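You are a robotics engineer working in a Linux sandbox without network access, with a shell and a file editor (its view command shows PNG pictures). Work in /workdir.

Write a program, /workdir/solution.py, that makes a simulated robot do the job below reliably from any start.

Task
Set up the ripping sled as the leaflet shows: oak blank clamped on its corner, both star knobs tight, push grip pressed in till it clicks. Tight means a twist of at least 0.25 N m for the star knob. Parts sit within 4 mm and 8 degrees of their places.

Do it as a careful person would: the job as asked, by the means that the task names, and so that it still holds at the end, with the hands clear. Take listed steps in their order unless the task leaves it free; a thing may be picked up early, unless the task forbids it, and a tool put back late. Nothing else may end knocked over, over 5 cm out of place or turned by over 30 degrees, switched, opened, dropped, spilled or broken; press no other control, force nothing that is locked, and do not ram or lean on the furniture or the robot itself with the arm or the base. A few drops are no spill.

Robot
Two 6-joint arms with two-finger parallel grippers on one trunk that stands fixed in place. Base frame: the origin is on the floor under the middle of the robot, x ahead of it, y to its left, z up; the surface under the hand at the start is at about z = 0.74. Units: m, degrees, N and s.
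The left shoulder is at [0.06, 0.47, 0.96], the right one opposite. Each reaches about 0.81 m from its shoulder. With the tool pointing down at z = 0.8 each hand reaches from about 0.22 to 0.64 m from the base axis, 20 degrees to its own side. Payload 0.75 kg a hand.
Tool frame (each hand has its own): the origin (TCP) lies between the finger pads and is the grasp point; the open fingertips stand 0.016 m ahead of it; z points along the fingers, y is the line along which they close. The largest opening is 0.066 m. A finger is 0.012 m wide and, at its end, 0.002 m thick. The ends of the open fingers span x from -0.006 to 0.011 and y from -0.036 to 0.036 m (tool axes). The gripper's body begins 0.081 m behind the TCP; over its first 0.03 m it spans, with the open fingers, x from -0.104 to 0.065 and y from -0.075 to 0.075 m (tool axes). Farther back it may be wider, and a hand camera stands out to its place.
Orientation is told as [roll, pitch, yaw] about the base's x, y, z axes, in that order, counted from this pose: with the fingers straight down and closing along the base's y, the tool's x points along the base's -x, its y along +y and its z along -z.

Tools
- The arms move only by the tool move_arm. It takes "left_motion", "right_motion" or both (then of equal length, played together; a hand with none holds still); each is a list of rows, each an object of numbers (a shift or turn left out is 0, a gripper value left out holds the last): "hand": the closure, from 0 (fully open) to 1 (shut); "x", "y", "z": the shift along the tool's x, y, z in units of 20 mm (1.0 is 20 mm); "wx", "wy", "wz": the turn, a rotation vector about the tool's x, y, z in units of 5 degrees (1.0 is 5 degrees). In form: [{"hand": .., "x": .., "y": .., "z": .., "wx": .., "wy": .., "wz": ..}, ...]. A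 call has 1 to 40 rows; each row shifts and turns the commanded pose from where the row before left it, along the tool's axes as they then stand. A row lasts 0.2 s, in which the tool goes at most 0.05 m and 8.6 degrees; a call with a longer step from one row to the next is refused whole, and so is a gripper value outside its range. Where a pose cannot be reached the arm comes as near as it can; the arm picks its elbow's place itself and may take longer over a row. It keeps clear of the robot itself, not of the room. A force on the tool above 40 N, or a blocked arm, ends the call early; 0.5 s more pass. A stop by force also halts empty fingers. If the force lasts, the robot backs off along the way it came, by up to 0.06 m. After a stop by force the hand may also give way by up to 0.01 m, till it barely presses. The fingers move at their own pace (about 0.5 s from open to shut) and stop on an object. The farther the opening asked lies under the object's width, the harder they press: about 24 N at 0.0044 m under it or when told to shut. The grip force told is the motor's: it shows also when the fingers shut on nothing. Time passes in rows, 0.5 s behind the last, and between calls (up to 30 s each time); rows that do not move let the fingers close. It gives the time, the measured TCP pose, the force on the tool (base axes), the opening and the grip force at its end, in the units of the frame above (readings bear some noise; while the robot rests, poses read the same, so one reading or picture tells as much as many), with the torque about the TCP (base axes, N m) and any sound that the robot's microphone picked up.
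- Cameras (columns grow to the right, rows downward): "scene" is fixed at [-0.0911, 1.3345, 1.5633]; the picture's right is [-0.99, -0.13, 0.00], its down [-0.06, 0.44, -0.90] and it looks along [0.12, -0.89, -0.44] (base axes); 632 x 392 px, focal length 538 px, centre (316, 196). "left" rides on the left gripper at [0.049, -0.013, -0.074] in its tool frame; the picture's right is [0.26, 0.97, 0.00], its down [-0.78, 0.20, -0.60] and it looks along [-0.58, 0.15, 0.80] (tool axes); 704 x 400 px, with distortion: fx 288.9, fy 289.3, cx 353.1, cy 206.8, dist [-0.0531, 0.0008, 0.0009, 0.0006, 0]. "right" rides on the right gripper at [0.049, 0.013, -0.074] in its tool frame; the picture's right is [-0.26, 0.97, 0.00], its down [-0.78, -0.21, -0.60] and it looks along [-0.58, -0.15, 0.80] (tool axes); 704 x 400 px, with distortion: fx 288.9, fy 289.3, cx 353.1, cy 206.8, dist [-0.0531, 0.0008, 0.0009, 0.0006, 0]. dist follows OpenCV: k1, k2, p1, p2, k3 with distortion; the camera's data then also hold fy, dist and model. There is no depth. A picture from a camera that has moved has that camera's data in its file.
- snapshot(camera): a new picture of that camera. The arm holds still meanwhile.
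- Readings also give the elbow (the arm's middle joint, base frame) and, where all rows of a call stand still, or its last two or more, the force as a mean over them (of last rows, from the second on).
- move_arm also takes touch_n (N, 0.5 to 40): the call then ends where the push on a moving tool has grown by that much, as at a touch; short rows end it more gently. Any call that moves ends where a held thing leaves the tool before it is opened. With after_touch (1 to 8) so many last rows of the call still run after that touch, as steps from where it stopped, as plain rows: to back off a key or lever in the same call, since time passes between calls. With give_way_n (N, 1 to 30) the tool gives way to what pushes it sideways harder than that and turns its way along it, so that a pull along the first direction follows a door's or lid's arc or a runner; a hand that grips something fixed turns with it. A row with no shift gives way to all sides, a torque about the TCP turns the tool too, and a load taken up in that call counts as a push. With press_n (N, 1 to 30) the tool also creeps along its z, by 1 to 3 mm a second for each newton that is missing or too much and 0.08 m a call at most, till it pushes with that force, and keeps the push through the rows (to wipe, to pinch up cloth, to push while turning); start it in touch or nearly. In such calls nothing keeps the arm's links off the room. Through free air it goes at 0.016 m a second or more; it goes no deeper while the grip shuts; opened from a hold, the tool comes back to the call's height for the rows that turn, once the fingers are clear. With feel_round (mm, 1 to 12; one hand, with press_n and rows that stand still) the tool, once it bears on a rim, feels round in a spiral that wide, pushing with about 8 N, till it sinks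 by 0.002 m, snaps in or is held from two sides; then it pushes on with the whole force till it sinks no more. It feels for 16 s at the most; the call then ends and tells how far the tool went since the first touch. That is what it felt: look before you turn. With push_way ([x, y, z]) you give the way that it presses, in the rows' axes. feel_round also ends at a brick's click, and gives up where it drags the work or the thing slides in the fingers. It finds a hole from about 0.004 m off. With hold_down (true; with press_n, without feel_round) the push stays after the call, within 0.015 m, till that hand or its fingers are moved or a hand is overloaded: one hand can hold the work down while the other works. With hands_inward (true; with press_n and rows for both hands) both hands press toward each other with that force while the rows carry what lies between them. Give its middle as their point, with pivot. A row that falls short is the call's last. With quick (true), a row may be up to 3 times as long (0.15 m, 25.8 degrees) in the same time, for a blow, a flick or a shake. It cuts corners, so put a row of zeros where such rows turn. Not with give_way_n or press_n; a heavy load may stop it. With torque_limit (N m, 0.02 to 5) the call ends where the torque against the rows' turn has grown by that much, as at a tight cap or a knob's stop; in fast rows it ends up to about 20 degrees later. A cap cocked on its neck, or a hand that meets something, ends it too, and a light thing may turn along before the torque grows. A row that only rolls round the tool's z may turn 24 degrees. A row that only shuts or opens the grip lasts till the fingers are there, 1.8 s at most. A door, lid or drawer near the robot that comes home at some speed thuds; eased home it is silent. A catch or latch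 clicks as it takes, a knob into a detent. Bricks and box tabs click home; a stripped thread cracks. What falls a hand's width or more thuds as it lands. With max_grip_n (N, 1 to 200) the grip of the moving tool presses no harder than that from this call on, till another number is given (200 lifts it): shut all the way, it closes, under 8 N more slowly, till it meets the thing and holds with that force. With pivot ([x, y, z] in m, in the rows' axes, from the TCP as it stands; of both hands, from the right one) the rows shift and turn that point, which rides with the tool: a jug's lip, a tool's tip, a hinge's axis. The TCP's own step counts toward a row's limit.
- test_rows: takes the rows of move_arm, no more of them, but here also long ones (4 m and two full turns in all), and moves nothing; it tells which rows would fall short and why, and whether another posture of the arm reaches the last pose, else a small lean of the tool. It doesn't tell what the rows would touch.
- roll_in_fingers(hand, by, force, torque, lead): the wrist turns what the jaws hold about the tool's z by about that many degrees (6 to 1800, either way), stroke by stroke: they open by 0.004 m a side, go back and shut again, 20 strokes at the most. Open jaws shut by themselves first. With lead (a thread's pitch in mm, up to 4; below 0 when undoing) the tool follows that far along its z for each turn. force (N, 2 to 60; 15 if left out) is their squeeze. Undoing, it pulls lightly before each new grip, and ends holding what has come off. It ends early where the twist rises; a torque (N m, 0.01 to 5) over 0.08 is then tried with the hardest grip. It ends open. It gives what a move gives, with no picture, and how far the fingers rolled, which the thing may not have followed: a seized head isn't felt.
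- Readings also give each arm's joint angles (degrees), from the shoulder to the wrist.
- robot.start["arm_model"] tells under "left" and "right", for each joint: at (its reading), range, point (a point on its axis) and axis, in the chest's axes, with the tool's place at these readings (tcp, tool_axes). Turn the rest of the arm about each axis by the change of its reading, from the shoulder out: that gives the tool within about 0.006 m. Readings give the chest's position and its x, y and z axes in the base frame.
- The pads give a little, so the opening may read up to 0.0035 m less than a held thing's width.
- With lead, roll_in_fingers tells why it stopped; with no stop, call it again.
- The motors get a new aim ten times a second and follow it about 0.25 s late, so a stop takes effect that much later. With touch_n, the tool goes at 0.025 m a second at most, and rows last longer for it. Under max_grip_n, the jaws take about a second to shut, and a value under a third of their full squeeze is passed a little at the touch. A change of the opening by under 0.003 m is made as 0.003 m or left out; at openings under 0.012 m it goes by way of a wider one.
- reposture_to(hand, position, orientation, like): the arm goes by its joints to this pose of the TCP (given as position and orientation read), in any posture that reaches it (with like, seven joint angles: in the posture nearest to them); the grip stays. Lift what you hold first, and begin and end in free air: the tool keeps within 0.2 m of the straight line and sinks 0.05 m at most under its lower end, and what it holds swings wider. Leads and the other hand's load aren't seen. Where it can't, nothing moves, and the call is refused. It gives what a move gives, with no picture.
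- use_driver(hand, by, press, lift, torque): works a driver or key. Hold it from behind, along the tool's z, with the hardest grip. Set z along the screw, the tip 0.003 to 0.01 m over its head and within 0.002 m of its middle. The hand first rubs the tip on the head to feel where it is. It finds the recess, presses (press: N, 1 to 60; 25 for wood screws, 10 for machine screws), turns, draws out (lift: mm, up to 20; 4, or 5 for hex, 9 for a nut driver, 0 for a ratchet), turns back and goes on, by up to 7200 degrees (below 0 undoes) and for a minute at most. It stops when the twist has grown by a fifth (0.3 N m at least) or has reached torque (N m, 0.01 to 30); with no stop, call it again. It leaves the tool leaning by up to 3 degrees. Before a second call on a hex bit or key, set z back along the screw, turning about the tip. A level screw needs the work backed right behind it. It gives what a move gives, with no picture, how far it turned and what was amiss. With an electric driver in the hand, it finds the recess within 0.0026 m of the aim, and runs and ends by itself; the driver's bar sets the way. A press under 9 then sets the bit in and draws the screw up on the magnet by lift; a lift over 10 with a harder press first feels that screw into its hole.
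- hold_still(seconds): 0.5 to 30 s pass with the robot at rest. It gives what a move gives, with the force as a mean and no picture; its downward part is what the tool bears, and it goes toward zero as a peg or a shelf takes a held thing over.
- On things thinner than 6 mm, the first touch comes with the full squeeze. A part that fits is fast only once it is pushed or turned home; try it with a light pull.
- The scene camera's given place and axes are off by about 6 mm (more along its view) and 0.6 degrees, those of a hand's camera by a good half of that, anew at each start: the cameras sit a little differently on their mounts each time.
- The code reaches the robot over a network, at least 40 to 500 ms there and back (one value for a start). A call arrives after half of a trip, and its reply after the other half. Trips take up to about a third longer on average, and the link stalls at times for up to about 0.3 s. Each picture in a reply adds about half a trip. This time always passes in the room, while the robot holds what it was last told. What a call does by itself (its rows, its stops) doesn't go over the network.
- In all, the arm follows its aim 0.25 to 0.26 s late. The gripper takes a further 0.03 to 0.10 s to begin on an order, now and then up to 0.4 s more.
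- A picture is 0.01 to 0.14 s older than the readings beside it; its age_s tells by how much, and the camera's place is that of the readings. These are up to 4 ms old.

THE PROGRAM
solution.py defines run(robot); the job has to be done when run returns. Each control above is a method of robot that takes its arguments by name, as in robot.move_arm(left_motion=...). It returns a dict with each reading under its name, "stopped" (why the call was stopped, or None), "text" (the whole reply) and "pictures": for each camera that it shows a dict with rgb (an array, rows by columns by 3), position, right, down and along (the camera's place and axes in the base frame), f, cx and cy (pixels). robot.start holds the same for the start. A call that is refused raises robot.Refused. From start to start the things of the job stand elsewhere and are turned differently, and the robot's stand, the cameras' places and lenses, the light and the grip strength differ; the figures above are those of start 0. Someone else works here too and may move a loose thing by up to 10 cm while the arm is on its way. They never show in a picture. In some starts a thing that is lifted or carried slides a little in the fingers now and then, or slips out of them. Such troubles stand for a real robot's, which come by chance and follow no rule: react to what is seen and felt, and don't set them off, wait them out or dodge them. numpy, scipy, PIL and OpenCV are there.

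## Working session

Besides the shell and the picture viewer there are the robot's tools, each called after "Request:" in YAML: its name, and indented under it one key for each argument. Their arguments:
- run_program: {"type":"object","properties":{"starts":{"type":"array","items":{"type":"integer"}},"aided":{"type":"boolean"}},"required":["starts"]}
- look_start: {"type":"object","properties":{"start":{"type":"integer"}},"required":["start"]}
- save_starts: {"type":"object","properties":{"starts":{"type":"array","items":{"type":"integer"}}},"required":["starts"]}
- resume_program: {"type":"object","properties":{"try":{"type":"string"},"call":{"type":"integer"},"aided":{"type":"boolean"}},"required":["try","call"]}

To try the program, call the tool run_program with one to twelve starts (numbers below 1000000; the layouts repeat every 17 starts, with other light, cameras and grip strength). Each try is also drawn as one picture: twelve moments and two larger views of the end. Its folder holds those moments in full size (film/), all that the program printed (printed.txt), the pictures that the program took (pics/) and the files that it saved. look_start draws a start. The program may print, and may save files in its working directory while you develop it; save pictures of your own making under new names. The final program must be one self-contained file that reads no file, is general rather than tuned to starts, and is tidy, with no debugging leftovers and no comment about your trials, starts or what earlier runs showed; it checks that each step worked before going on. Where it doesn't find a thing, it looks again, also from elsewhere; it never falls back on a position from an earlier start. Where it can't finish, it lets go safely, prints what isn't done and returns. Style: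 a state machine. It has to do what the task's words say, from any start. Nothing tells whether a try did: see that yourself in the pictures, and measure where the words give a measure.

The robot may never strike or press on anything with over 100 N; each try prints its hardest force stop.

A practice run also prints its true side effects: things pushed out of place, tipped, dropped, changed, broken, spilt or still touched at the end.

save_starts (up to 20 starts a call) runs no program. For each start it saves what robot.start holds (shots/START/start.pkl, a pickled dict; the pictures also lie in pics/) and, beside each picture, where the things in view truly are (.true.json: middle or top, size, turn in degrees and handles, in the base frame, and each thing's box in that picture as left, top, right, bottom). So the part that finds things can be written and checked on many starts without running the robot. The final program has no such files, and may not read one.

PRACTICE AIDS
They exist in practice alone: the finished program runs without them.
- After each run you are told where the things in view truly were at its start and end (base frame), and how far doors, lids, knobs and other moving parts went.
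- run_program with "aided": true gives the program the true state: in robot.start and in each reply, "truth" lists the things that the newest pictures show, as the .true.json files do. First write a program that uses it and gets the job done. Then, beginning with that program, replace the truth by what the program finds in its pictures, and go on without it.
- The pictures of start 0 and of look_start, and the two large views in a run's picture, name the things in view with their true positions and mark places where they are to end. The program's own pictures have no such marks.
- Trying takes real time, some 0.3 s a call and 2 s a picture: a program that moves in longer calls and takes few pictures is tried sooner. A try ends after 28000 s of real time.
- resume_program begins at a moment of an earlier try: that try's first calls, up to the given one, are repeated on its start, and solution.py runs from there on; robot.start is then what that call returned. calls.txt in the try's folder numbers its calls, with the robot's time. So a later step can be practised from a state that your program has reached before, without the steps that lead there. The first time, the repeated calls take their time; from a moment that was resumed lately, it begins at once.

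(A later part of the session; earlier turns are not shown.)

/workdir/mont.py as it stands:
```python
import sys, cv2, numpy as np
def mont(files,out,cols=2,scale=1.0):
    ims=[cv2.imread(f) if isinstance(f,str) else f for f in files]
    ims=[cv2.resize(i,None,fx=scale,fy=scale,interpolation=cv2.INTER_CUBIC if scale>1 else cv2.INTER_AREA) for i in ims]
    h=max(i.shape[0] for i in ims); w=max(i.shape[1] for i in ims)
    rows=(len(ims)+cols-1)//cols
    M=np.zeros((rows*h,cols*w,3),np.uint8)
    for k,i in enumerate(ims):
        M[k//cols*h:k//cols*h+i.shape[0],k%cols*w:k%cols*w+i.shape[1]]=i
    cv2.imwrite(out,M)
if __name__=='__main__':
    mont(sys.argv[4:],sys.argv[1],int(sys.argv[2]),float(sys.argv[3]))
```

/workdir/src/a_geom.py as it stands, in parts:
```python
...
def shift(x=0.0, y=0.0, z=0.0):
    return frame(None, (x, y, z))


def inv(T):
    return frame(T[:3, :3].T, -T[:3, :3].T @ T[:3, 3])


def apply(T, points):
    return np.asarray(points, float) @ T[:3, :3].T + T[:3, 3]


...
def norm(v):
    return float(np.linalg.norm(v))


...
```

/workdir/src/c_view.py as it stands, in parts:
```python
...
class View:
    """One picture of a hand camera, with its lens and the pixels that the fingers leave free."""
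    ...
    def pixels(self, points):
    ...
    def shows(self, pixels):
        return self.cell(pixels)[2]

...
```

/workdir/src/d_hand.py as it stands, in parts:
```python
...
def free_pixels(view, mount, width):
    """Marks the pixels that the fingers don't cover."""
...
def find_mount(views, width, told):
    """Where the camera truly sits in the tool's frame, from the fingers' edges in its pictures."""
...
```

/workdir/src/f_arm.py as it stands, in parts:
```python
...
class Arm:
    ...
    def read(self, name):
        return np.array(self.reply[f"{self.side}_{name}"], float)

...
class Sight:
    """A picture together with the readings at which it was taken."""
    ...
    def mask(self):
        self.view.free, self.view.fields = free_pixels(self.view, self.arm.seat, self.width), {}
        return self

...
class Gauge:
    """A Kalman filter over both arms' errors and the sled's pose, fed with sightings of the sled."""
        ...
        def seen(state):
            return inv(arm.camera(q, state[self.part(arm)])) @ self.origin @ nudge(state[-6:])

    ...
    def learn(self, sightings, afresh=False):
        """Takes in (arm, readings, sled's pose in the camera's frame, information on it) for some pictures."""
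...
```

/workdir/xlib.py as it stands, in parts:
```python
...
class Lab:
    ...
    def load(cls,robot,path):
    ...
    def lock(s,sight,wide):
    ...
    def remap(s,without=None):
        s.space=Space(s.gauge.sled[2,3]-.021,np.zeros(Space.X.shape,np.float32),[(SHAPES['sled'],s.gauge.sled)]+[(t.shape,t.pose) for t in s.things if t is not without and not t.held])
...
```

View /workdir/v/a.png

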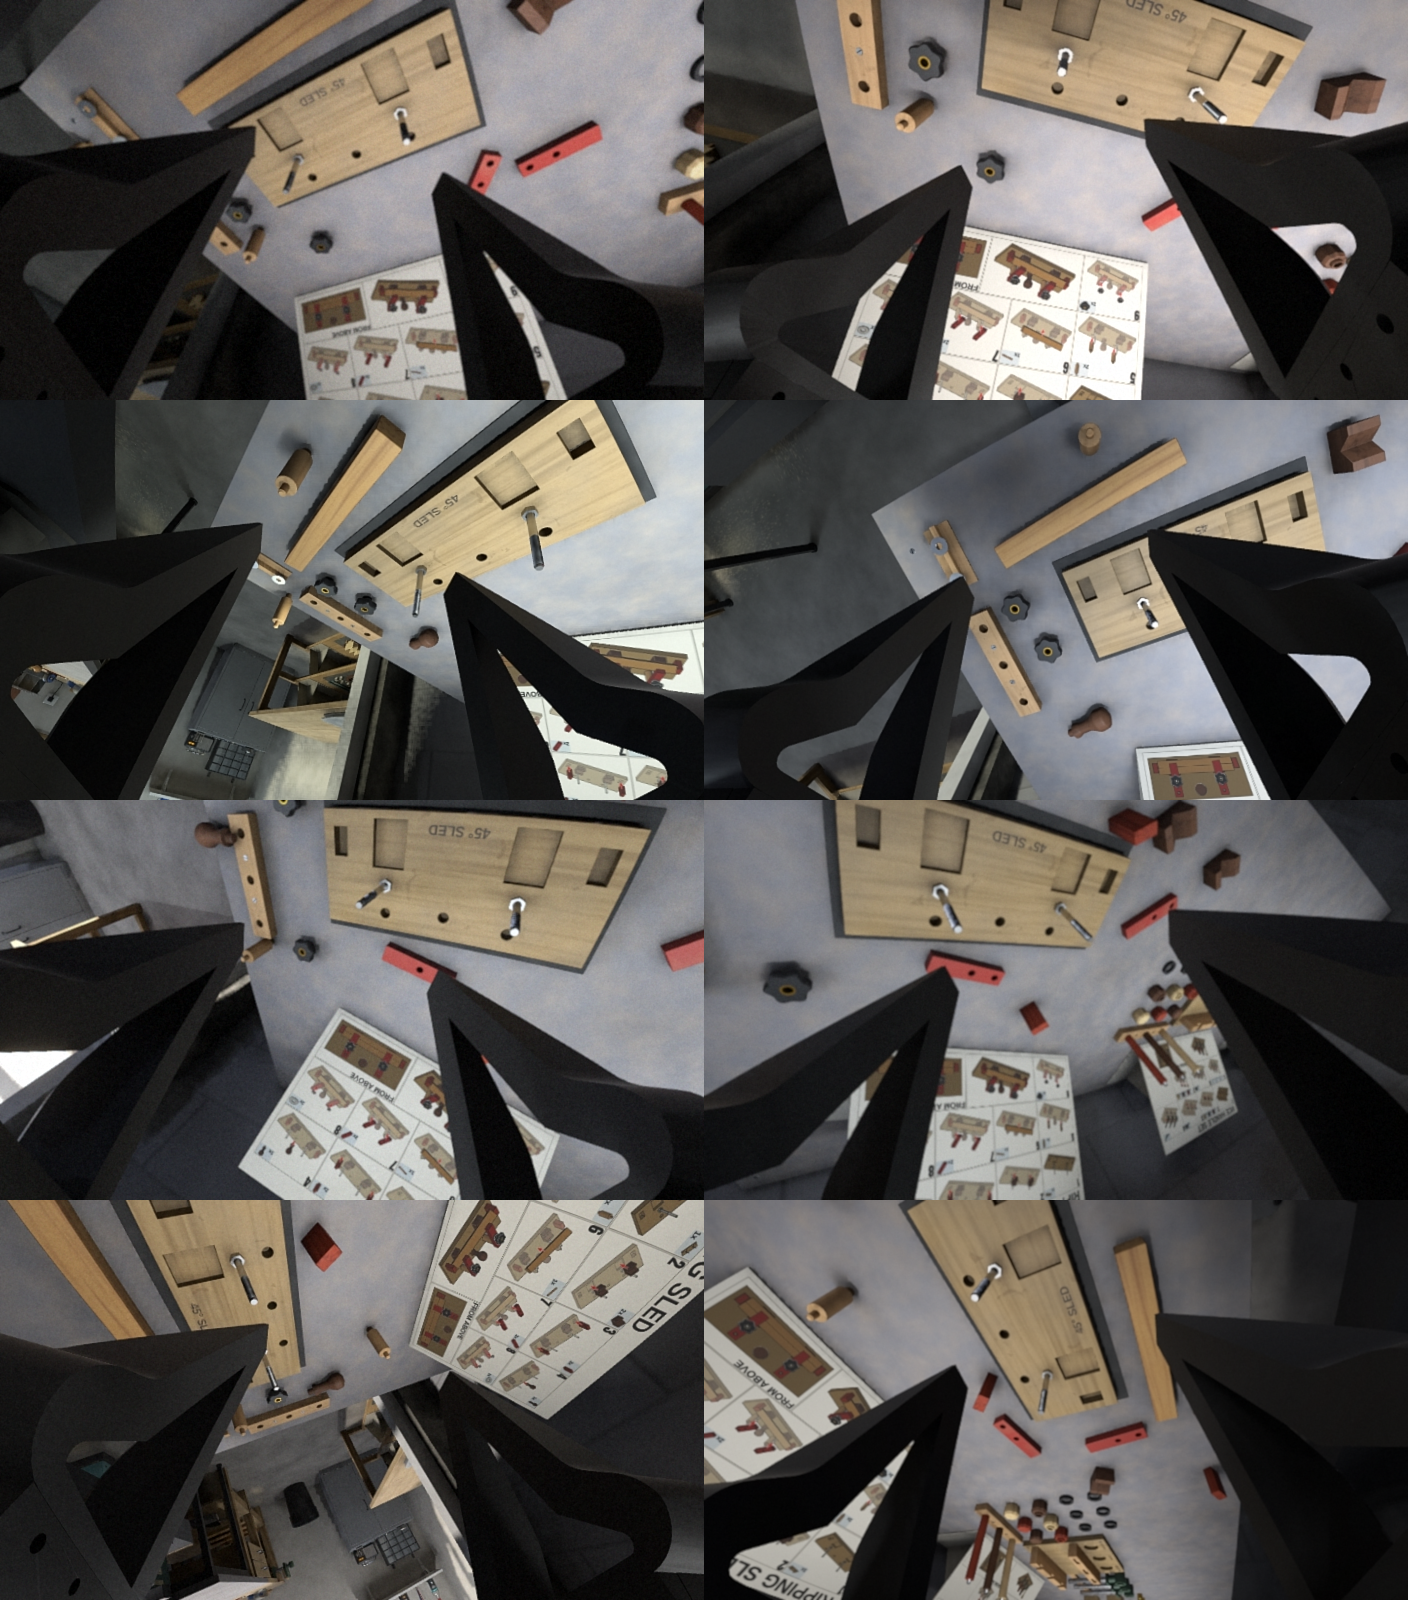

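Request:
run_program:
  starts: [0,1,2,3,4,5,6,7,8,9,10,11]
  aided: true

```text
start 0: the program ran to its end; ended at 107 s after 56 calls; force stops 0; side effects: none; picture: runs/013_start0/film.png
truly, at the start (base frame, m): vee block middle [0.354, 0.306, 0.755], turned 127.0 degrees; end stop middle [0.27, 0.108, 0.766], turned -84.0 degrees; heel post middle [0.305, -0.371, 0.777], turned 108.0 degrees; clamp bar middle [0.601, 0.106, 0.748], turned 57.0 degrees; washer middle [0.272, -0.31, 0.753], turned -90.0 degrees; vee block middle [0.407, 0.209, 0.755], turned 29.0 degrees; end stop middle [0.309, 0.393, 0.766], turned -140.0 degrees; heel post middle [0.547, -0.241, 0.777], turned -81.0 degrees; clamp bar middle [0.589, 0.21, 0.748], turned -169.0 degrees; washer middle [0.328, -0.31, 0.753], turned -90.0 degrees; short oak blank middle [0.328, -0.055, 0.755], turned -88.0 degrees; star knob middle [0.494, -0.236, 0.751], turned -93.0 degrees; star knob middle [0.608, -0.154, 0.751], turned 36.0 degrees; push grip middle [0.364, -0.303, 0.755], turned 150.0 degrees; ripping sled middle [0.442, -0.025, 0.79], turned -90.0 degrees; rubber ring middle [0.488, 0.382, 0.744], turned -90.0 degrees
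truly, at the end (base frame, m): vee block middle [0.354, 0.306, 0.755], turned 127.0 degrees; end stop middle [0.27, 0.108, 0.766], turned -84.0 degrees; heel post middle [0.305, -0.371, 0.777], turned 108.0 degrees; clamp bar middle [0.601, 0.106, 0.748], turned 57.0 degrees; vee block middle [0.407, 0.209, 0.755], turned 29.0 degrees; end stop middle [0.309, 0.393, 0.766], turned -140.0 degrees; heel post middle [0.547, -0.241, 0.777], turned -81.0 degrees; clamp bar middle [0.589, 0.21, 0.748], turned -169.0 degrees; washer middle [0.328, -0.31, 0.753], turned -90.0 degrees; short oak blank middle [0.328, -0.055, 0.755], turned -88.0 degrees; star knob middle [0.494, -0.236, 0.751], turned -93.0 degrees; push grip middle [0.364, -0.303, 0.755], turned 150.0 degrees; rubber ring middle [0.488, 0.45, 0.744], turned -90.0 degrees; rubber ring middle [0.488, 0.518, 0.744], turned -90.0 degrees; rubber ring middle [0.488, 0.382, 0.744], turned -90.0 degrees; rubber ring middle [0.552, 0.45, 0.744], turned -90.0 degrees
no vantage table [ 0.61 -0.03  0.74]

start 1: the program ran to its end; ended at 92 s after 54 calls; force stops 0; side effects: none; picture: runs/013_start1/film.png
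truly, at the start (base frame, m): vee block middle [0.322, 0.223, 0.755], turned 28.0 degrees; end stop middle [0.659, 0.033, 0.766], turned 42.0 degrees; heel post middle [0.664, -0.232, 0.777], turned -154.0 degrees; clamp bar middle [0.644, 0.099, 0.748], turned -117.0 degrees; vee block middle [0.342, 0.369, 0.755], turned 88.0 degrees; end stop middle [0.438, 0.259, 0.766], turned 153.0 degrees; heel post middle [0.431, -0.191, 0.777], turned 36.0 degrees; clamp bar middle [0.495, 0.272, 0.748], turned 17.0 degrees; washer middle [0.378, -0.26, 0.753], turned -90.0 degrees; short oak blank middle [0.33, -0.013, 0.755], turned -74.0 degrees; star knob middle [0.646, -0.046, 0.751], turned 11.0 degrees; star knob middle [0.538, -0.178, 0.751], turned -15.0 degrees; push grip middle [0.688, -0.155, 0.755], turned -26.0 degrees; ripping sled middle [0.492, 0.025, 0.79], turned -90.0 degrees; rubber ring middle [0.538, 0.432, 0.744], turned -90.0 degrees; rubber ring middle [0.602, 0.432, 0.744], turned -90.0 degrees
truly, at the end (base frame, m): vee block middle [0.322, 0.223, 0.755], turned 28.0 degrees; end stop middle [0.659, 0.033, 0.766], turned 42.0 degrees; heel post middle [0.664, -0.232, 0.777], turned -154.0 degrees; clamp bar middle [0.644, 0.099, 0.748], turned -117.0 degrees; end stop middle [0.438, 0.259, 0.766], turned 153.0 degrees; heel post middle [0.431, -0.191, 0.777], turned 36.0 degrees; clamp bar middle [0.495, 0.272, 0.748], turned 17.0 degrees; washer middle [0.378, -0.26, 0.753], turned -90.0 degrees; short oak blank middle [0.33, -0.013, 0.755], turned -74.0 degrees; star knob middle [0.646, -0.046, 0.751], turned 11.0 degrees; star knob middle [0.538, -0.178, 0.751], turned -15.0 degrees; push grip middle [0.688, -0.155, 0.755], turned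 -26.0 degrees; rubber ring middle [0.538, 0.432, 0.744], turned -90.0 degrees; rubber ring middle [0.538, 0.5, 0.744], turned -90.0 degrees; rubber ring middle [0.538, 0.568, 0.744], turned -90.0 degrees; rubber ring middle [0.602, 0.432, 0.744], turned -90.0 degrees
no vantage table [0.66 0.03 0.74]
no vantage table [0.66 0.03 0.74]

start 2: the program ran to its end; ended at 105 s after 56 calls; force stops 0; side effects: none; picture: runs/013_start2/film.png
truly, at the start (base frame, m): vee block middle [0.552, -0.109, 0.755], turned -2.0 degrees; end stop middle [0.286, 0.077, 0.766], turned -140.0 degrees; heel post middle [0.43, -0.476, 0.777], turned 90.0 degrees; clamp bar middle [0.618, 0.087, 0.748], turned -117.0 degrees; vee block middle [0.291, -0.006, 0.755], turned 143.0 degrees; end stop middle [0.336, 0.156, 0.766], turned 13.0 degrees; heel post middle [0.626, -0.368, 0.777], turned 177.0 degrees; clamp bar middle [0.296, 0.252, 0.748], turned 97.0 degrees; short oak blank middle [0.29, -0.179, 0.755], turned -89.0 degrees; star knob middle [0.54, -0.326, 0.751], turned -52.0 degrees; star knob middle [0.587, -0.23, 0.751], turned 0.0 degrees; push grip middle [0.409, -0.33, 0.755], turned -173.0 degrees; ripping sled middle [0.442, -0.125, 0.79], turned -90.0 degrees; rubber ring middle [0.488, 0.282, 0.744], turned -90.0 degrees; leaflet middle [0.816, -0.238, 0.873], turned -95.0 degrees
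truly, at the end (base frame, m): vee block middle [0.552, -0.109, 0.755], turned -2.0 degrees; end stop middle [0.286, 0.077, 0.766], turned -140.0 degrees; heel post middle [0.43, -0.476, 0.777], turned 90.0 degrees; clamp bar middle [0.618, 0.087, 0.748], turned -117.0 degrees; washer middle [0.272, -0.41, 0.753], turned -90.0 degrees; vee block middle [0.291, -0.006, 0.755], turned 143.0 degrees; end stop middle [0.336, 0.156, 0.766], turned 13.0 degrees; heel post middle [0.626, -0.368, 0.777], turned 177.0 degrees; clamp bar middle [0.296, 0.252, 0.748], turned 97.0 degrees; washer middle [0.328, -0.41, 0.753], turned -90.0 degrees; short oak blank middle [0.29, -0.179, 0.755], turned -89.0 degrees; star knob middle [0.54, -0.326, 0.751], turned -52.0 degrees; star knob middle [0.587, -0.23, 0.751], turned 0.0 degrees; push grip middle [0.409, -0.33, 0.755], turned -173.0 degrees; rubber ring middle [0.488, 0.418, 0.744], turned -90.0 degrees; rubber ring middle [0.488, 0.35, 0.744], turned -90.0 degrees
no vantage table [ 0.61 -0.12  0.74]

start 3: the program ran to its end; ended at 90 s after 52 calls; force stops 0; side effects: none; picture: runs/013_start3/film.png
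truly, at the start (base frame, m): vee block middle [0.506, 0.344, 0.755], turned 71.0 degrees; end stop middle [0.383, 0.112, 0.766], turned -74.0 degrees; heel post middle [0.474, -0.408, 0.777], turned 2.0 degrees; clamp bar middle [0.531, 0.258, 0.748], turned -52.0 degrees; washer middle [0.382, -0.362, 0.753], turned -85.0 degrees; vee block middle [0.471, 0.132, 0.755], turned -92.0 degrees; end stop middle [0.417, 0.19, 0.766], turned 136.0 degrees; heel post middle [0.356, -0.137, 0.777], turned 100.0 degrees; clamp bar middle [0.656, 0.204, 0.748], turned -57.0 degrees; washer middle [0.434, -0.362, 0.753], turned -95.0 degrees; short oak blank middle [0.416, -0.169, 0.755], turned -84.0 degrees; star knob middle [0.571, -0.287, 0.751], turned -95.0 degrees; star knob middle [0.498, -0.302, 0.751], turned 48.0 degrees; push grip middle [0.713, -0.283, 0.755], turned -21.0 degrees; ripping sled middle [0.542, -0.075, 0.79], turned -90.0 degrees; rubber ring middle [0.588, 0.332, 0.744], turned -90.0 degrees
truly, at the end (base frame, m): vee block middle [0.506, 0.344, 0.755], turned 71.0 degrees; end stop middle [0.383, 0.112, 0.766], turned -74.0 degrees; heel post middle [0.474, -0.408, 0.777], turned 2.0 degrees; clamp bar middle [0.531, 0.258, 0.748], turned -52.0 degrees; washer middle [0.382, -0.362, 0.753], turned -85.0 degrees; vee block middle [0.471, 0.132, 0.755], turned -92.0 degrees; end stop middle [0.417, 0.19, 0.766], turned 136.0 degrees; heel post middle [0.356, -0.137, 0.777], turned 100.0 degrees; clamp bar middle [0.656, 0.204, 0.748], turned -57.0 degrees; washer middle [0.434, -0.362, 0.753], turned -95.0 degrees; short oak blank middle [0.416, -0.169, 0.755], turned -84.0 degrees; star knob middle [0.571, -0.287, 0.751], turned -95.0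 degrees; star knob middle [0.498, -0.302, 0.751], turned 48.0 degrees; push grip middle [0.713, -0.283, 0.755], turned -21.0 degrees; rubber ring middle [0.588, 0.468, 0.744], turned -90.0 degrees; rubber ring middle [0.588, 0.4, 0.744], turned -90.0 degrees
no vantage table [ 0.71 -0.07  0.74]
no vantage sled [ 0.54 -0.07  0.76]
no vantage table [ 0.71 -0.07  0.74]

start 4: the program ran to its end; ended at 108 s after 54 calls; force stops 0; side effects: none; picture: runs/013_start4/film.png
truly, at the start (base frame, m): vee block middle [0.32, 0.198, 0.755], turned -120.0 degrees; end stop middle [0.707, 0.245, 0.766], turned 21.0 degrees; heel post middle [0.637, -0.006, 0.777], turned 116.0 degrees; clamp bar middle [0.412, 0.313, 0.748], turned 14.0 degrees; washer middle [0.319, -0.261, 0.753], turned -84.0 degrees; vee block middle [0.511, 0.252, 0.755], turned 51.0 degrees; end stop middle [0.327, 0.335, 0.766], turned 13.0 degrees; heel post middle [0.516, -0.174, 0.777], turned 18.0 degrees; clamp bar middle [0.629, 0.363, 0.748], turned -97.0 degrees; washer middle [0.377, -0.258, 0.753], turned -88.0 degrees; short oak blank middle [0.31, 0.004, 0.755], turned 82.0 degrees; star knob middle [0.605, -0.172, 0.751], turned -137.0 degrees; star knob middle [0.625, 0.077, 0.751], turned -82.0 degrees; push grip middle [0.389, -0.188, 0.755], turned -110.0 degrees; rubber ring middle [0.538, 0.432, 0.744], turned -90.0 degrees; rubber ring middle [0.602, 0.432, 0.744], turned -90.0 degrees
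truly, at the end (base frame, m): vee block middle [0.32, 0.198, 0.755], turned -120.0 degrees; end stop middle [0.707, 0.245, 0.766], turned 21.0 degrees; heel post middle [0.637, -0.006, 0.777], turned 116.0 degrees; clamp bar middle [0.412, 0.313, 0.748], turned 14.0 degrees; vee block middle [0.511, 0.252, 0.755], turned 51.0 degrees; end stop middle [0.327, 0.335, 0.766], turned 13.0 degrees; heel post middle [0.516, -0.174, 0.777], turned 18.0 degrees; clamp bar middle [0.629, 0.363, 0.748], turned -97.0 degrees; washer middle [0.377, -0.258, 0.753], turned -88.0 degrees; short oak blank middle [0.31, 0.004, 0.755], turned 82.0 degrees; star knob middle [0.605, -0.172, 0.751], turned -137.0 degrees; star knob middle [0.625, 0.077, 0.751], turned -82.0 degrees; push grip middle [0.389, -0.188, 0.755], turned -110.0 degrees; rubber ring middle [0.538, 0.432, 0.744], turned -90.0 degrees; rubber ring middle [0.538, 0.5, 0.744], turned -90.0 degrees; rubber ring middle [0.538, 0.568, 0.744], turned -90.0 degrees
no vantage table [0.66 0.03 0.74]
no vantage table [0.66 0.03 0.74]

start 5: the program ran to its end; ended at 101 s after 56 calls; force stops 0; side effects: none; picture: runs/013_start5/film.png
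truly, at the start (base frame, m): vee block middle [0.42, 0.288, 0.755], turned -92.0 degrees; end stop middle [0.63, 0.143, 0.766], turned 128.0 degrees; heel post middle [0.643, -0.132, 0.777], turned -36.0 degrees; clamp bar middle [0.535, 0.123, 0.748], turned 67.0 degrees; washer middle [0.322, -0.36, 0.753], turned -90.0 degrees; vee block middle [0.319, 0.221, 0.755], turned -48.0 degrees; end stop middle [0.414, 0.218, 0.766], turned -13.0 degrees; heel post middle [0.395, -0.276, 0.777], turned 38.0 degrees; clamp bar middle [0.632, 0.224, 0.748], turned -93.0 degrees; washer middle [0.37, -0.358, 0.753], turned -94.0 degrees; short oak blank middle [0.318, -0.071, 0.755], turned -96.0 degrees; star knob middle [0.322, -0.29, 0.751], turned 118.0 degrees; star knob middle [0.573, -0.28, 0.751], turned 8.0 degrees; push grip middle [0.631, 0.004, 0.755], turned 16.0 degrees; ripping sled middle [0.492, -0.075, 0.79], turned -90.0 degrees; rubber ring middle [0.538, 0.332, 0.744], turned -90.0 degrees
truly, at the end (base frame, m): vee block middle [0.42, 0.288, 0.755], turned -92.0 degrees; end stop middle [0.63, 0.143, 0.766], turned 128.0 degrees; heel post middle [0.643, -0.132, 0.777], turned -36.0 degrees; clamp bar middle [0.535, 0.123, 0.748], turned 67.0 degrees; washer middle [0.322, -0.36, 0.753], turned -90.0 degrees; vee block middle [0.319, 0.221, 0.755], turned -48.0 degrees; end stop middle [0.414, 0.218, 0.766], turned -13.0 degrees; heel post middle [0.395, -0.276, 0.777], turned 38.0 degrees; clamp bar middle [0.632, 0.224, 0.748], turned -93.0 degrees; washer middle [0.37, -0.358, 0.753], turned -94.0 degrees; short oak blank middle [0.318, -0.071, 0.755], turned -96.0 degrees; star knob middle [0.322, -0.29, 0.751], turned 118.0 degrees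; star knob middle [0.573, -0.28, 0.751], turned 8.0 degrees; push grip middle [0.631, 0.004, 0.755], turned 16.0 degrees; rubber ring middle [0.538, 0.4, 0.744], turned -90.0 degrees; rubber ring middle [0.602, 0.468, 0.744], turned -90.0 degrees
no vantage table [ 0.66 -0.07  0.74]

start 6: the program ran to its end; ended at 87 s after 54 calls; force stops 0; side effects: none; picture: runs/013_start6/film.png
truly, at the start (base frame, m): vee block middle [0.378, 0.324, 0.755], turned -131.0 degrees; end stop middle [0.394, 0.247, 0.766], turned 39.0 degrees; heel post middle [0.351, -0.091, 0.777], turned 126.0 degrees; clamp bar middle [0.499, 0.379, 0.748], turned 43.0 degrees; washer middle [0.329, -0.159, 0.753], turned -88.0 degrees; vee block middle [0.399, 0.474, 0.755], turned 52.0 degrees; end stop middle [0.691, 0.221, 0.766], turned -140.0 degrees; heel post middle [0.625, -0.156, 0.777], turned 156.0 degrees; clamp bar middle [0.606, 0.103, 0.748], turned -14.0 degrees; washer middle [0.374, -0.16, 0.753], turned -90.0 degrees; short oak blank middle [0.334, 0.091, 0.755], turned 111.0 degrees; star knob middle [0.418, -0.077, 0.751], turned -86.0 degrees; star knob middle [0.619, -0.078, 0.751], turned 4.0 degrees; push grip middle [0.463, -0.205, 0.76], turned -44.0 degrees; ripping sled middle [0.492, 0.125, 0.79], turned -90.0 degrees
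truly, at the end (base frame, m): vee block middle [0.378, 0.324, 0.755], turned -131.0 degrees; end stop middle [0.394, 0.247, 0.766], turned 39.0 degrees; heel post middle [0.351, -0.091, 0.777], turned 126.0 degrees; clamp bar middle [0.499, 0.379, 0.748], turned 43.0 degrees; vee block middle [0.399, 0.474, 0.755], turned 52.0 degrees; end stop middle [0.691, 0.221, 0.766], turned -140.0 degrees; clamp bar middle [0.606, 0.103, 0.748], turned -14.0 degrees; short oak blank middle [0.334, 0.091, 0.755], turned 111.0 degrees; star knob middle [0.418, -0.077, 0.751], turned -86.0 degrees; star knob middle [0.619, -0.078, 0.751], turned 4.0 degrees; push grip middle [0.463, -0.205, 0.76], turned -44.0 degrees; rubber ring middle [0.538, 0.532, 0.744], turned -90.0 degrees; rubber ring middle [0.538, 0.6, 0.744], turned -90.0 degrees; rubber ring middle [0.602, 0.532, 0.744], turned -90.0 degrees; rubber ring middle [0.538, 0.668, 0.744], turned -90.0 degrees; rubber ring middle [0.602, 0.6, 0.744], turned -90.0 degrees
no vantage sled [0.49 0.12 0.76]
no vantage table [0.66 0.12 0.74]

start 7: the program ran to its end; ended at 94 s after 54 calls; force stops 0; side effects: none; picture: runs/013_start7/film.png
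truly, at the start (base frame, m): vee block middle [0.563, 0.169, 0.755], turned 105.0 degrees; end stop middle [0.489, 0.151, 0.766], turned 89.0 degrees; heel post middle [0.68, -0.137, 0.777], turned 50.0 degrees; clamp bar middle [0.632, 0.201, 0.748], turned 11.0 degrees; washer middle [0.322, -0.31, 0.753], turned -90.0 degrees; vee block middle [0.365, 0.269, 0.755], turned 70.0 degrees; end stop middle [0.427, 0.177, 0.766], turned -26.0 degrees; heel post middle [0.623, -0.026, 0.777], turned 104.0 degrees; clamp bar middle [0.539, 0.277, 0.748], turned 128.0 degrees; washer middle [0.374, -0.308, 0.753], turned -93.0 degrees; short oak blank middle [0.332, 0.059, 0.755], turned -73.0 degrees; star knob middle [0.595, -0.245, 0.751], turned -164.0 degrees; star knob middle [0.357, -0.23, 0.751], turned -121.0 degrees; push grip middle [0.661, -0.333, 0.755], turned -36.0 degrees; ripping sled middle [0.492, -0.025, 0.79], turned -90.0 degrees; rubber ring middle [0.538, 0.382, 0.744], turned -90.0 degrees
truly, at the end (base frame, m): vee block middle [0.563, 0.169, 0.755], turned 105.0 degrees; end stop middle [0.489, 0.151, 0.766], turned 89.0 degrees; heel post middle [0.68, -0.137, 0.777], turned 50.0 degrees; clamp bar middle [0.632, 0.201, 0.748], turned 11.0 degrees; end stop middle [0.427, 0.177, 0.766], turned -26.0 degrees; clamp bar middle [0.539, 0.277, 0.748], turned 128.0 degrees; washer middle [0.374, -0.308, 0.753], turned -93.0 degrees; short oak blank middle [0.332, 0.059, 0.755], turned -73.0 degrees; star knob middle [0.595, -0.245, 0.751], turned -164.0 degrees; star knob middle [0.357, -0.23, 0.751], turned -121.0 degrees; push grip middle [0.661, -0.333, 0.755], turned -36.0 degrees; rubber ring middle [0.538, 0.45, 0.744], turned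 -90.0 degrees; rubber ring middle [0.538, 0.518, 0.744], turned -90.0 degrees; rubber ring middle [0.538, 0.382, 0.744], turned -90.0 degrees; rubber ring middle [0.602, 0.45, 0.744], turned -90.0 degrees; rubber ring middle [0.602, 0.518, 0.744], turned -90.0 degrees
no vantage table [ 0.66 -0.03  0.74]
no vantage table [ 0.66 -0.03  0.74]

start 8: the program ran to its end; ended at 96 s after 54 calls; force stops 0; side effects: none; picture: runs/013_start8/film.png
truly, at the start (base frame, m): vee block middle [0.434, 0.411, 0.755], turned 19.0 degrees; end stop middle [0.367, 0.327, 0.766], turned 134.0 degrees; heel post middle [0.601, -0.192, 0.777], turned 114.0 degrees; clamp bar middle [0.649, 0.124, 0.748], turned 146.0 degrees; washer middle [0.322, -0.26, 0.753], turned -90.0 degrees; vee block middle [0.311, 0.269, 0.755], turned 109.0 degrees; end stop middle [0.57, 0.364, 0.766], turned 124.0 degrees; heel post middle [0.658, -0.217, 0.777], turned 37.0 degrees; clamp bar middle [0.545, 0.269, 0.748], turned 176.0 degrees; washer middle [0.381, -0.261, 0.753], turned -94.0 degrees; short oak blank middle [0.327, 0.04, 0.755], turned -98.0 degrees; star knob middle [0.376, -0.179, 0.751], turned 146.0 degrees; star knob middle [0.327, -0.315, 0.751], turned -1.0 degrees; push grip middle [0.496, -0.306, 0.759], turned -80.0 degrees; rubber ring middle [0.538, 0.432, 0.744], turned -90.0 degrees; ripping sled middle [0.492, 0.025, 0.79], turned -90.0 degrees
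truly, at the end (base frame, m): vee block middle [0.434, 0.411, 0.755], turned 19.0 degrees; end stop middle [0.367, 0.327, 0.766], turned 134.0 degrees; heel post middle [0.601, -0.192, 0.777], turned 114.0 degrees; clamp bar middle [0.649, 0.124, 0.748], turned 146.0 degrees; vee block middle [0.311, 0.269, 0.755], turned 109.0 degrees; end stop middle [0.57, 0.364, 0.766], turned 124.0 degrees; heel post middle [0.658, -0.217, 0.777], turned 37.0 degrees; clamp bar middle [0.545, 0.269, 0.748], turned 176.0 degrees; washer middle [0.381, -0.261, 0.753], turned -94.0 degrees; short oak blank middle [0.327, 0.04, 0.755], turned -98.0 degrees; star knob middle [0.376, -0.179, 0.751], turned 146.0 degrees; star knob middle [0.327, -0.315, 0.751], turned -1.0 degrees; push grip middle [0.496, -0.306, 0.759], turned -80.0 degrees; rubber ring middle [0.538, 0.432, 0.744], turned -90.0 degrees; rubber ring middle [0.538, 0.5, 0.744], turned -90.0 degrees; rubber ring middle [0.538, 0.568, 0.744], turned -90.0 degrees
no vantage table [0.66 0.03 0.74]
no vantage table [0.66 0.03 0.74]

start 9: the program ran to its end; ended at 121 s after 56 calls; force stops 0; side effects: none; picture: runs/013_start9/film.png
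truly, at the start (base frame, m): vee block middle [0.354, 0.341, 0.755], turned -141.0 degrees; end stop middle [0.627, 0.013, 0.766], turned -126.0 degrees; heel post middle [0.637, -0.292, 0.777], turned 83.0 degrees; clamp bar middle [0.511, 0.136, 0.748], turned -98.0 degrees; washer middle [0.329, -0.359, 0.753], turned -94.0 degrees; vee block middle [0.34, 0.227, 0.755], turned -64.0 degrees; end stop middle [0.368, -0.013, 0.766], turned 136.0 degrees; heel post middle [0.583, -0.286, 0.777], turned -115.0 degrees; clamp bar middle [0.532, 0.218, 0.748], turned 98.0 degrees; washer middle [0.376, -0.357, 0.753], turned -92.0 degrees; short oak blank middle [0.336, -0.189, 0.755], turned 73.0 degrees; star knob middle [0.433, -0.283, 0.751], turned -151.0 degrees; star knob middle [0.633, -0.217, 0.751], turned 1.0 degrees; push grip middle [0.649, -0.125, 0.755], turned 70.0 degrees; ripping sled middle [0.492, -0.075, 0.79], turned -90.0 degrees; rubber ring middle [0.538, 0.332, 0.744], turned -90.0 degrees
truly, at the end (base frame, m): vee block middle [0.354, 0.341, 0.755], turned -141.0 degrees; end stop middle [0.627, 0.013, 0.766], turned -126.0 degrees; heel post middle [0.637, -0.292, 0.777], turned 83.0 degrees; clamp bar middle [0.511, 0.136, 0.748], turned -98.0 degrees; washer middle [0.329, -0.359, 0.753], turned -94.0 degrees; vee block middle [0.34, 0.227, 0.755], turned -64.0 degrees; end stop middle [0.368, -0.013, 0.766], turned 136.0 degrees; heel post middle [0.583, -0.286, 0.777], turned -115.0 degrees; clamp bar middle [0.532, 0.218, 0.748], turned 98.0 degrees; washer middle [0.376, -0.357, 0.753], turned -92.0 degrees; short oak blank middle [0.336, -0.189, 0.755], turned 73.0 degrees; star knob middle [0.433, -0.283, 0.751], turned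 -151.0 degrees; star knob middle [0.633, -0.217, 0.751], turned 1.0 degrees; push grip middle [0.649, -0.125, 0.755], turned 70.0 degrees; rubber ring middle [0.538, 0.468, 0.744], turned -90.0 degrees; rubber ring middle [0.538, 0.4, 0.744], turned -90.0 degrees
no vantage table [ 0.66 -0.07  0.74]

start 10: the program ran to its end; ended at 96 s after 54 calls; force stops 0; side effects: none; picture: runs/013_start10/film.png
truly, at the start (base frame, m): vee block middle [0.302, 0.225, 0.755], turned 43.0 degrees; end stop middle [0.596, 0.093, 0.766], turned 131.0 degrees; heel post middle [0.432, -0.171, 0.777], turned -120.0 degrees; clamp bar middle [0.606, 0.21, 0.748], turned -167.0 degrees; washer middle [0.333, -0.259, 0.753], turned -89.0 degrees; vee block middle [0.503, 0.364, 0.755], turned -31.0 degrees; end stop middle [0.307, 0.41, 0.766], turned -154.0 degrees; heel post middle [0.694, -0.087, 0.777], turned 6.0 degrees; clamp bar middle [0.451, 0.259, 0.748], turned 97.0 degrees; washer middle [0.376, -0.254, 0.752], turned -92.0 degrees; short oak blank middle [0.368, 0.1, 0.755], turned 90.0 degrees; star knob middle [0.355, -0.195, 0.751], turned 154.0 degrees; star knob middle [0.507, -0.181, 0.751], turned -24.0 degrees; push grip middle [0.605, -0.197, 0.755], turned -109.0 degrees; ripping sled middle [0.492, 0.025, 0.79], turned -90.0 degrees; rubber ring middle [0.538, 0.432, 0.744], turned -90.0 degrees
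truly, at the end (base frame, m): vee block middle [0.302, 0.225, 0.755], turned 43.0 degrees; end stop middle [0.596, 0.093, 0.766], turned 131.0 degrees; heel post middle [0.432, -0.171, 0.777], turned -120.0 degrees; clamp bar middle [0.606, 0.21, 0.748], turned -167.0 degrees; vee block middle [0.503, 0.364, 0.755], turned -31.0 degrees; end stop middle [0.307, 0.41, 0.766], turned -154.0 degrees; heel post middle [0.694, -0.087, 0.777], turned 6.0 degrees; clamp bar middle [0.451, 0.259, 0.748], turned 97.0 degrees; washer middle [0.376, -0.254, 0.752], turned -92.0 degrees; short oak blank middle [0.368, 0.1, 0.755], turned 90.0 degrees; star knob middle [0.355, -0.195, 0.751], turned 154.0 degrees; star knob middle [0.507, -0.181, 0.751], turned -24.0 degrees; push grip middle [0.605, -0.197, 0.755], turned -109.0 degrees; rubber ring middle [0.538, 0.432, 0.744], turned -90.0 degrees; rubber ring middle [0.538, 0.5, 0.744], turned -90.0 degrees; rubber ring middle [0.538, 0.568, 0.744], turned -90.0 degrees
no vantage table [0.66 0.03 0.74]
no vantage table [0.66 0.03 0.74]

start 11: the program ran to its end; ended at 101 s after 54 calls; force stops 0; side effects: none; picture: runs/013_start11/film.png
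truly, at the start (base frame, m): vee block middle [0.322, 0.097, 0.755], turned 154.0 degrees; end stop middle [0.623, -0.124, 0.766], turned 33.0 degrees; heel post middle [0.596, -0.218, 0.777], turned 42.0 degrees; clamp bar middle [0.651, 0.133, 0.748], turned -3.0 degrees; vee block middle [0.533, 0.183, 0.755], turned -92.0 degrees; end stop middle [0.296, 0.257, 0.766], turned 128.0 degrees; heel post middle [0.528, -0.457, 0.777], turned 104.0 degrees; clamp bar middle [0.417, 0.109, 0.748], turned -142.0 degrees; washer middle [0.381, -0.408, 0.753], turned -98.0 degrees; short oak blank middle [0.361, -0.09, 0.755], turned 85.0 degrees; star knob middle [0.309, -0.274, 0.751], turned -44.0 degrees; star knob middle [0.391, -0.336, 0.751], turned 62.0 degrees; push grip middle [0.633, -0.324, 0.755], turned -24.0 degrees; ripping sled middle [0.492, -0.125, 0.79], turned -90.0 degrees; rubber ring middle [0.538, 0.282, 0.744], turned -90.0 degrees; rubber ring middle [0.538, 0.35, 0.744], turned -90.0 degrees
truly, at the end (base frame, m): vee block middle [0.322, 0.097, 0.755], turned 154.0 degrees; end stop middle [0.623, -0.124, 0.766], turned 33.0 degrees; heel post middle [0.596, -0.218, 0.777], turned 42.0 degrees; clamp bar middle [0.651, 0.133, 0.748], turned -3.0 degrees; washer middle [0.322, -0.41, 0.753], turned -90.0 degrees; vee block middle [0.533, 0.183, 0.755], turned -92.0 degrees; end stop middle [0.296, 0.257, 0.766], turned 128.0 degrees; heel post middle [0.528, -0.457, 0.777], turned 104.0 degrees; clamp bar middle [0.417, 0.109, 0.748], turned -142.0 degrees; washer middle [0.381, -0.408, 0.753], turned -98.0 degrees; short oak blank middle [0.361, -0.09, 0.755], turned 85.0 degrees; star knob middle [0.309, -0.274, 0.751], turned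 -44.0 degrees; star knob middle [0.391, -0.336, 0.751], turned 62.0 degrees; push grip middle [0.633, -0.324, 0.755], turned -24.0 degrees; rubber ring middle [0.538, 0.418, 0.744], turned -90.0 degrees; rubber ring middle [0.538, 0.35, 0.744], turned -90.0 degrees
no vantage sled [ 0.49 -0.12  0.76]
no vantage table [ 0.66 -0.12  0.74]
```

```bash
cd /workdir && cat > cal13.py <<'E'
from dev import *
from h_plan import *
exec(open('xlib.py').read().split("SEATS=")[0])
class R:
    def __init__(s,n): s.start=pickle.load(open(f'shots/{n}/start.pkl','rb'))
out={}
for n in range(12):
    log=pickle.load(open(f'runs/013_start{n}/log.pkl','rb')); L=Lab(R(n))
    T={}
    for d in log:
        for t in d['truth']: T[t['name'],tuple(t['centre'])]=t
    c=[t['centre'] for t in T.values() if t['name']=='ripping sled'][0]
    L.gauge=Gauge(L.arms.values(),shift(c[0],c[1],.761)); seen=[]; S=[]
    for h,a in L.arms.items():
        sights=[]
        for d in log:
            if d['h']==h: a.q,a.width=d['q'],d['w']; sights.append(Sight(a,d['pic'])); sights[-1].tag=d['tag']; sights[-1].pic=d['pic']
        a.seat,sc=find_mount([k.view for k in sights[:3]],a.width,a.seat); o=[]
        for k in sights:
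            m,z=L.lock(k.mask(),len(o)<3); o.append(m.score); k.view.fields={}
            if m.score>.68 and m.count>60: seen.append(z); L.gauge.learn(seen,True)
        print(n,h,round(sc,2),np.array(o)); S+=sights
    G=L.gauge.origin@inv(L.gauge.sled)
    out[n]=dict(truth=list(T.values()),sled=L.gauge.origin,views=[dict(pic=k.pic,cam=G@k.camera,seat=k.arm.seat,w=k.width,tag=k.tag,h=k.arm.side) for k in S])
pickle.dump(out,open('v/survey13.pkl','wb'))
E
time ./py cal13.py
```

```text
0 left 0.84 [0.82 0.85 0.86 0.86 0.77 0.86 0.73 0.75 0.81 0.85 0.   0.  ]
0 right 0.88 [0.9  0.87 0.88 0.88 0.78 0.86 0.79 0.81 0.84 0.89 0.   0.   0.  ]
1 left 0.89 [0.91 0.89 0.89 0.91 0.82 0.91 0.81 0.82 0.87 0.89 0.   0.  ]
1 right 0.84 [0.86 0.81 0.84 0.84 0.76 0.84 0.72 0.79 0.81 0.85 0.   0.  ]
2 left 0.91 [0.92 0.92 0.84 0.92 0.89 0.92 0.84 0.87 0.91 0.91 0.98 0.  ]
2 right 0.88 [0.89 0.92 0.9  0.89 0.82 0.9  0.84 0.8  0.88 0.89 0.   0.   0.97]
3 left 0.89 [0.91 0.9  0.83 0.9  0.81 0.89 0.85 0.85 0.89 0.91 0.   0.  ]
3 right 0.9 [0.91 0.9  0.9  0.9  0.9  0.84 0.88 0.85 0.91 0.   0.  ]
4 left 0.86 [0.92 0.9  0.9  0.9  0.81 0.91 0.84 0.86 0.88 0.9  0.   0.  ]
4 right 0.87 [0.91 0.89 0.92 0.89 0.81 0.88 0.86 0.86 0.86 0.92 0.   0.  ]
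5 left 0.87 [0.88 0.84 0.8  0.88 0.79 0.89 0.79 0.81 0.86 0.81 0.   0.95]
5 right 0.82 [0.88 0.84 0.87 0.87 0.78 0.86 0.75 0.83 0.82 0.88 0.   0.   0.91]
6 left 0.84 [0.88 0.88 0.87 0.89 0.78 0.89 0.81 0.84 0.86 0.92 0.   0.92 0.95]
6 right 0.79 [0.84 0.75 0.74 0.81 0.8  0.74 0.76 0.78 0.85 0.97 0.  ]
7 left 0.87 [0.9  0.88 0.92 0.9  0.81 0.89 0.83 0.84 0.86 0.86 0.   0.  ]
7 right 0.8 [0.87 0.85 0.85 0.87 0.75 0.86 0.73 0.76 0.82 0.86 0.   0.  ]
8 left 0.88 [0.92 0.91 0.91 0.92 0.81 0.9  0.83 0.84 0.88 0.9  0.   0.  ]
8 right 0.9 [0.89 0.87 0.91 0.87 0.81 0.87 0.8  0.82 0.85 0.88 0.   0.  ]
9 left 0.82 [0.85 0.86 0.76 0.85 0.75 0.85 0.72 0.75 0.81 0.83 0.89 0.  ]
9 right 0.86 [0.9  0.86 0.88 0.87 0.79 0.87 0.79 0.82 0.79 0.89 0.   0.   0.93]
10 left 0.9 [0.93 0.9  0.9  0.92 0.82 0.92 0.86 0.86 0.89 0.92 0.   0.  ]
10 right 0.82 [0.86 0.82 0.89 0.84 0.77 0.82 0.76 0.8  0.81 0.83 0.   0.  ]
11 left 0.89 [0.9  0.81 0.81 0.88 0.88 0.8  0.83 0.87 0.88 0.95 0.  ]
11 right 0.87 [0.91 0.92 0.9  0.89 0.82 0.9  0.85 0.85 0.87 0.92 0.   0.   0.96]
real	1m14.463s
user	1m12.336s
sys	0m2.283s
```

```bash
cd /workdir && ./py - <<'E'
from dev import *
D=pickle.load(open('v/survey13.pkl','rb'))
ims=[d['pic']['rgb'][...,::-1] for d in D[0]['views']]
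print(len(ims))
mont(ims[:1]+ims[6:13]+ims[18:],'v/a.png',3,.8)
E
```

```text
25
```

View /workdir/v/a.png

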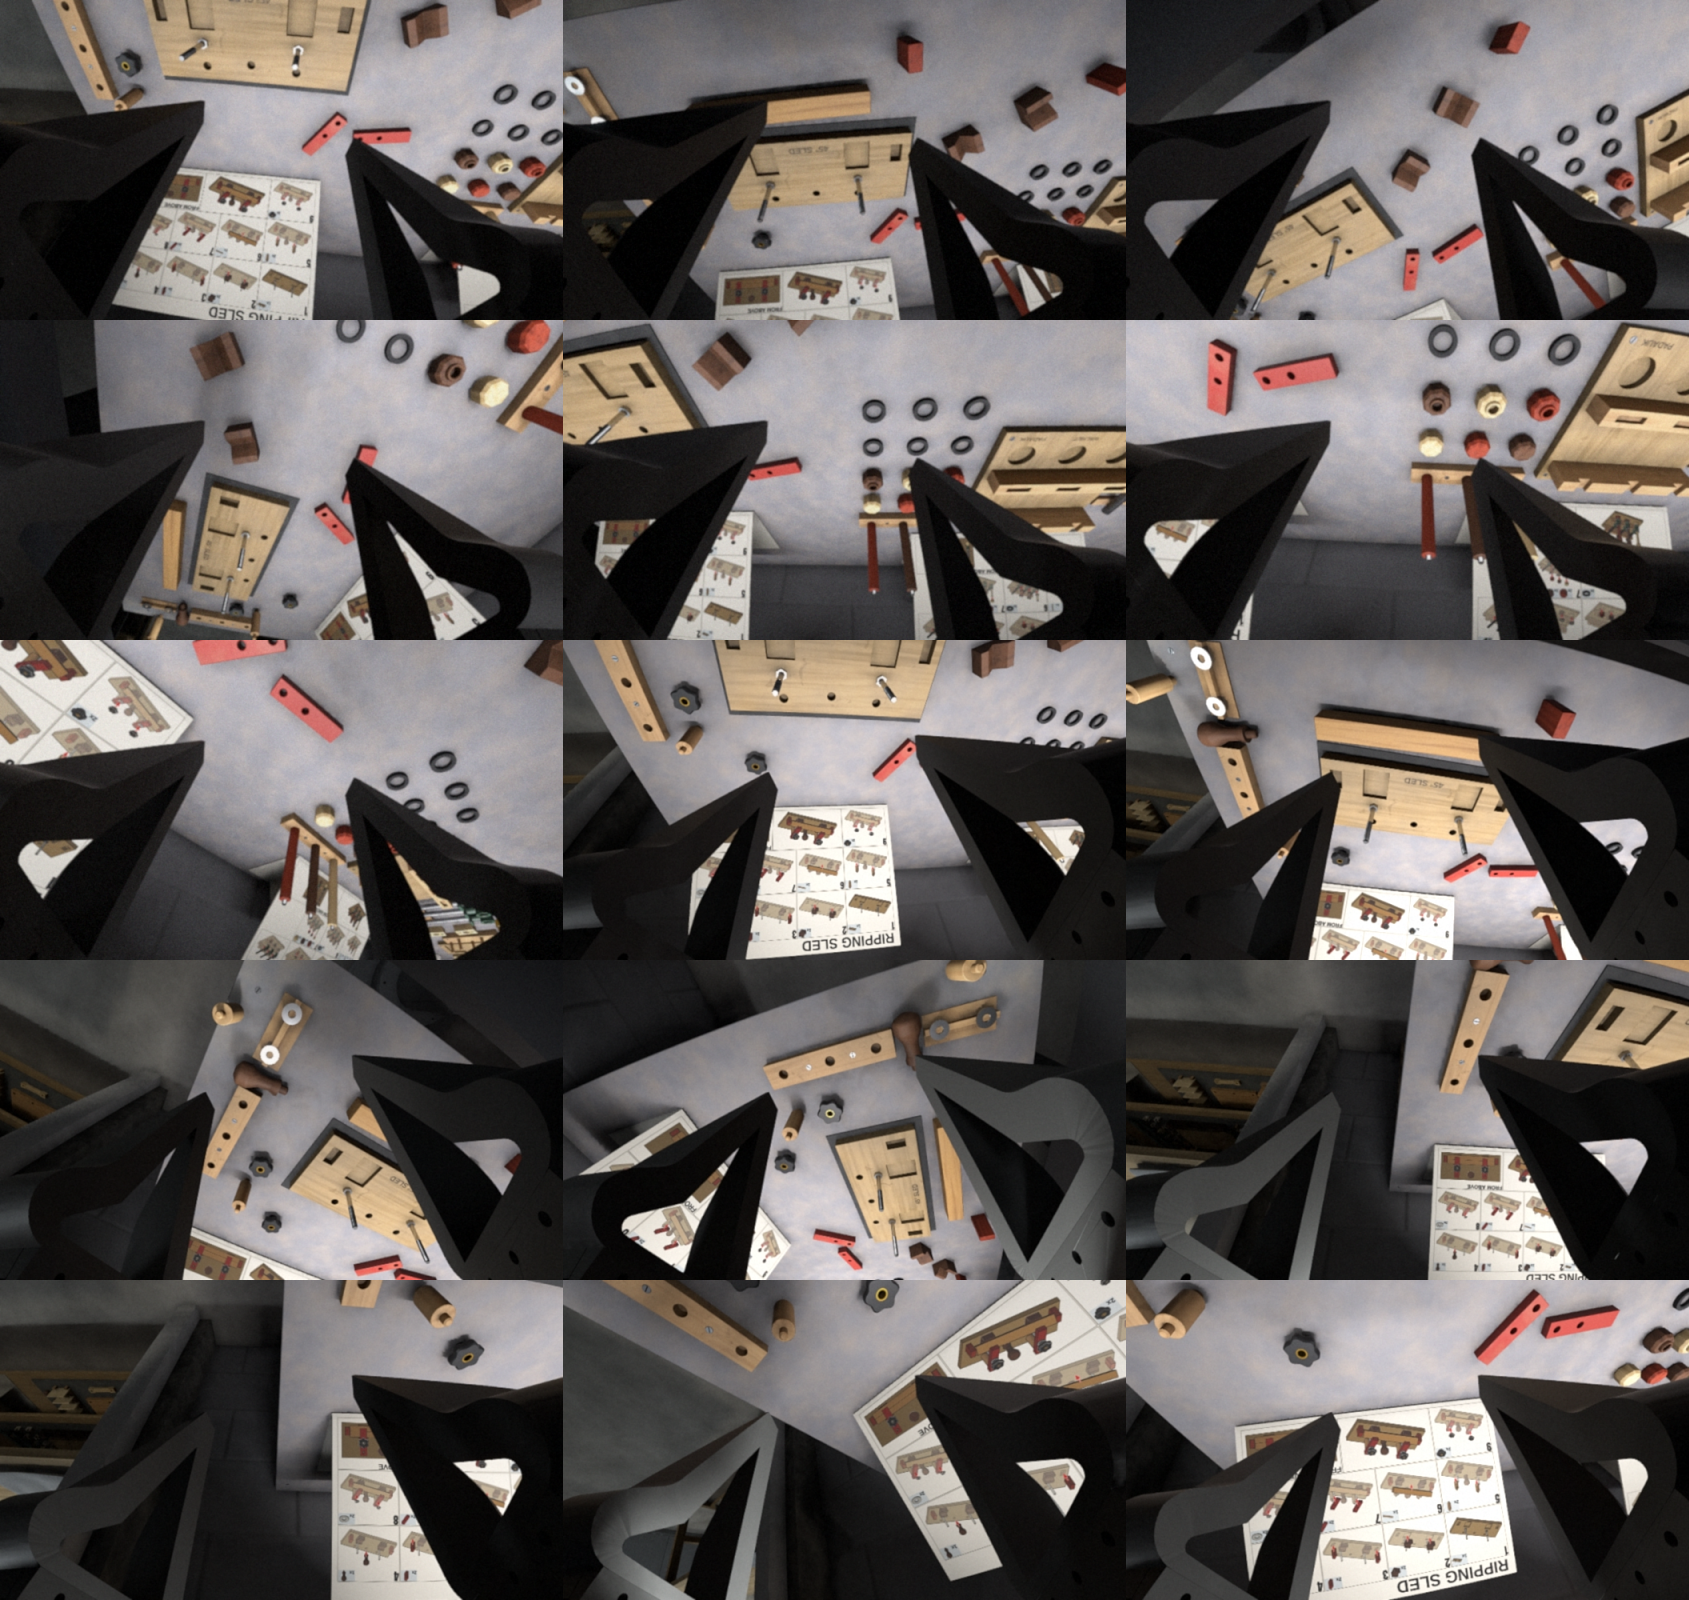

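```bash
cd /workdir && cat >> dev.py <<'E'
def ortho(view,cam,x0,x1,y0,y1,z,res):
    X,Y=np.meshgrid(np.arange(x1,x0,-res),np.arange(y1,y0,-res),indexing='ij'); C=apply(inv(cam),np.stack([X,Y,X*0+z],-1)); uv=view.pixels(C)
    ok=view.shows(uv)&(C[...,2]>.02)&(np.hypot(C[...,0],C[...,1])<1.8*C[...,2])
    return cv2.remap(view.rgb,uv.astype(np.float32),None,cv2.INTER_CUBIC)*ok[...,None],ok
def views_of(D):
    out=[]
    for d in D['views']:
        v=View(d['pic']); v.free=free_pixels(v,d['seat'],d['w']); out.append((v,d['cam']))
    return out
E
./py - <<'E'
from dev import *
D=pickle.load(open('v/survey13.pkl','rb')); ims=[]
for n,z in((5,.76),(5,.752),(3,.76),(10,.752)):
    s=D[n]['sled'][:3,3]; V=views_of(D[n])
    o=[ortho(v,c,s[0]-.22,s[0]+.14,s[1]-.35,s[1]-.22,z,.0005) for v,c in V]
    k=np.argsort([-(ok.mean()/norm(c[:3,3]-[s[0]-.05,s[1]-.285,.75])) for (im,ok),(v,c) in zip(o,V)])
    for i in k[:2]:
        im=o[i][0][...,::-1].copy()
        for r in range(0,720,40): cv2.putText(im,str(140-r//2),(0,r+4),0,.35,(0,255,0))
        for r in range(0,260,40): cv2.putText(im,str(-220-r//2),(r-12,10),0,.35,(0,255,0))
        ims.append(im)
mont(ims,'v/a.png',8,.9)
E
```

```text
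(no output)
```

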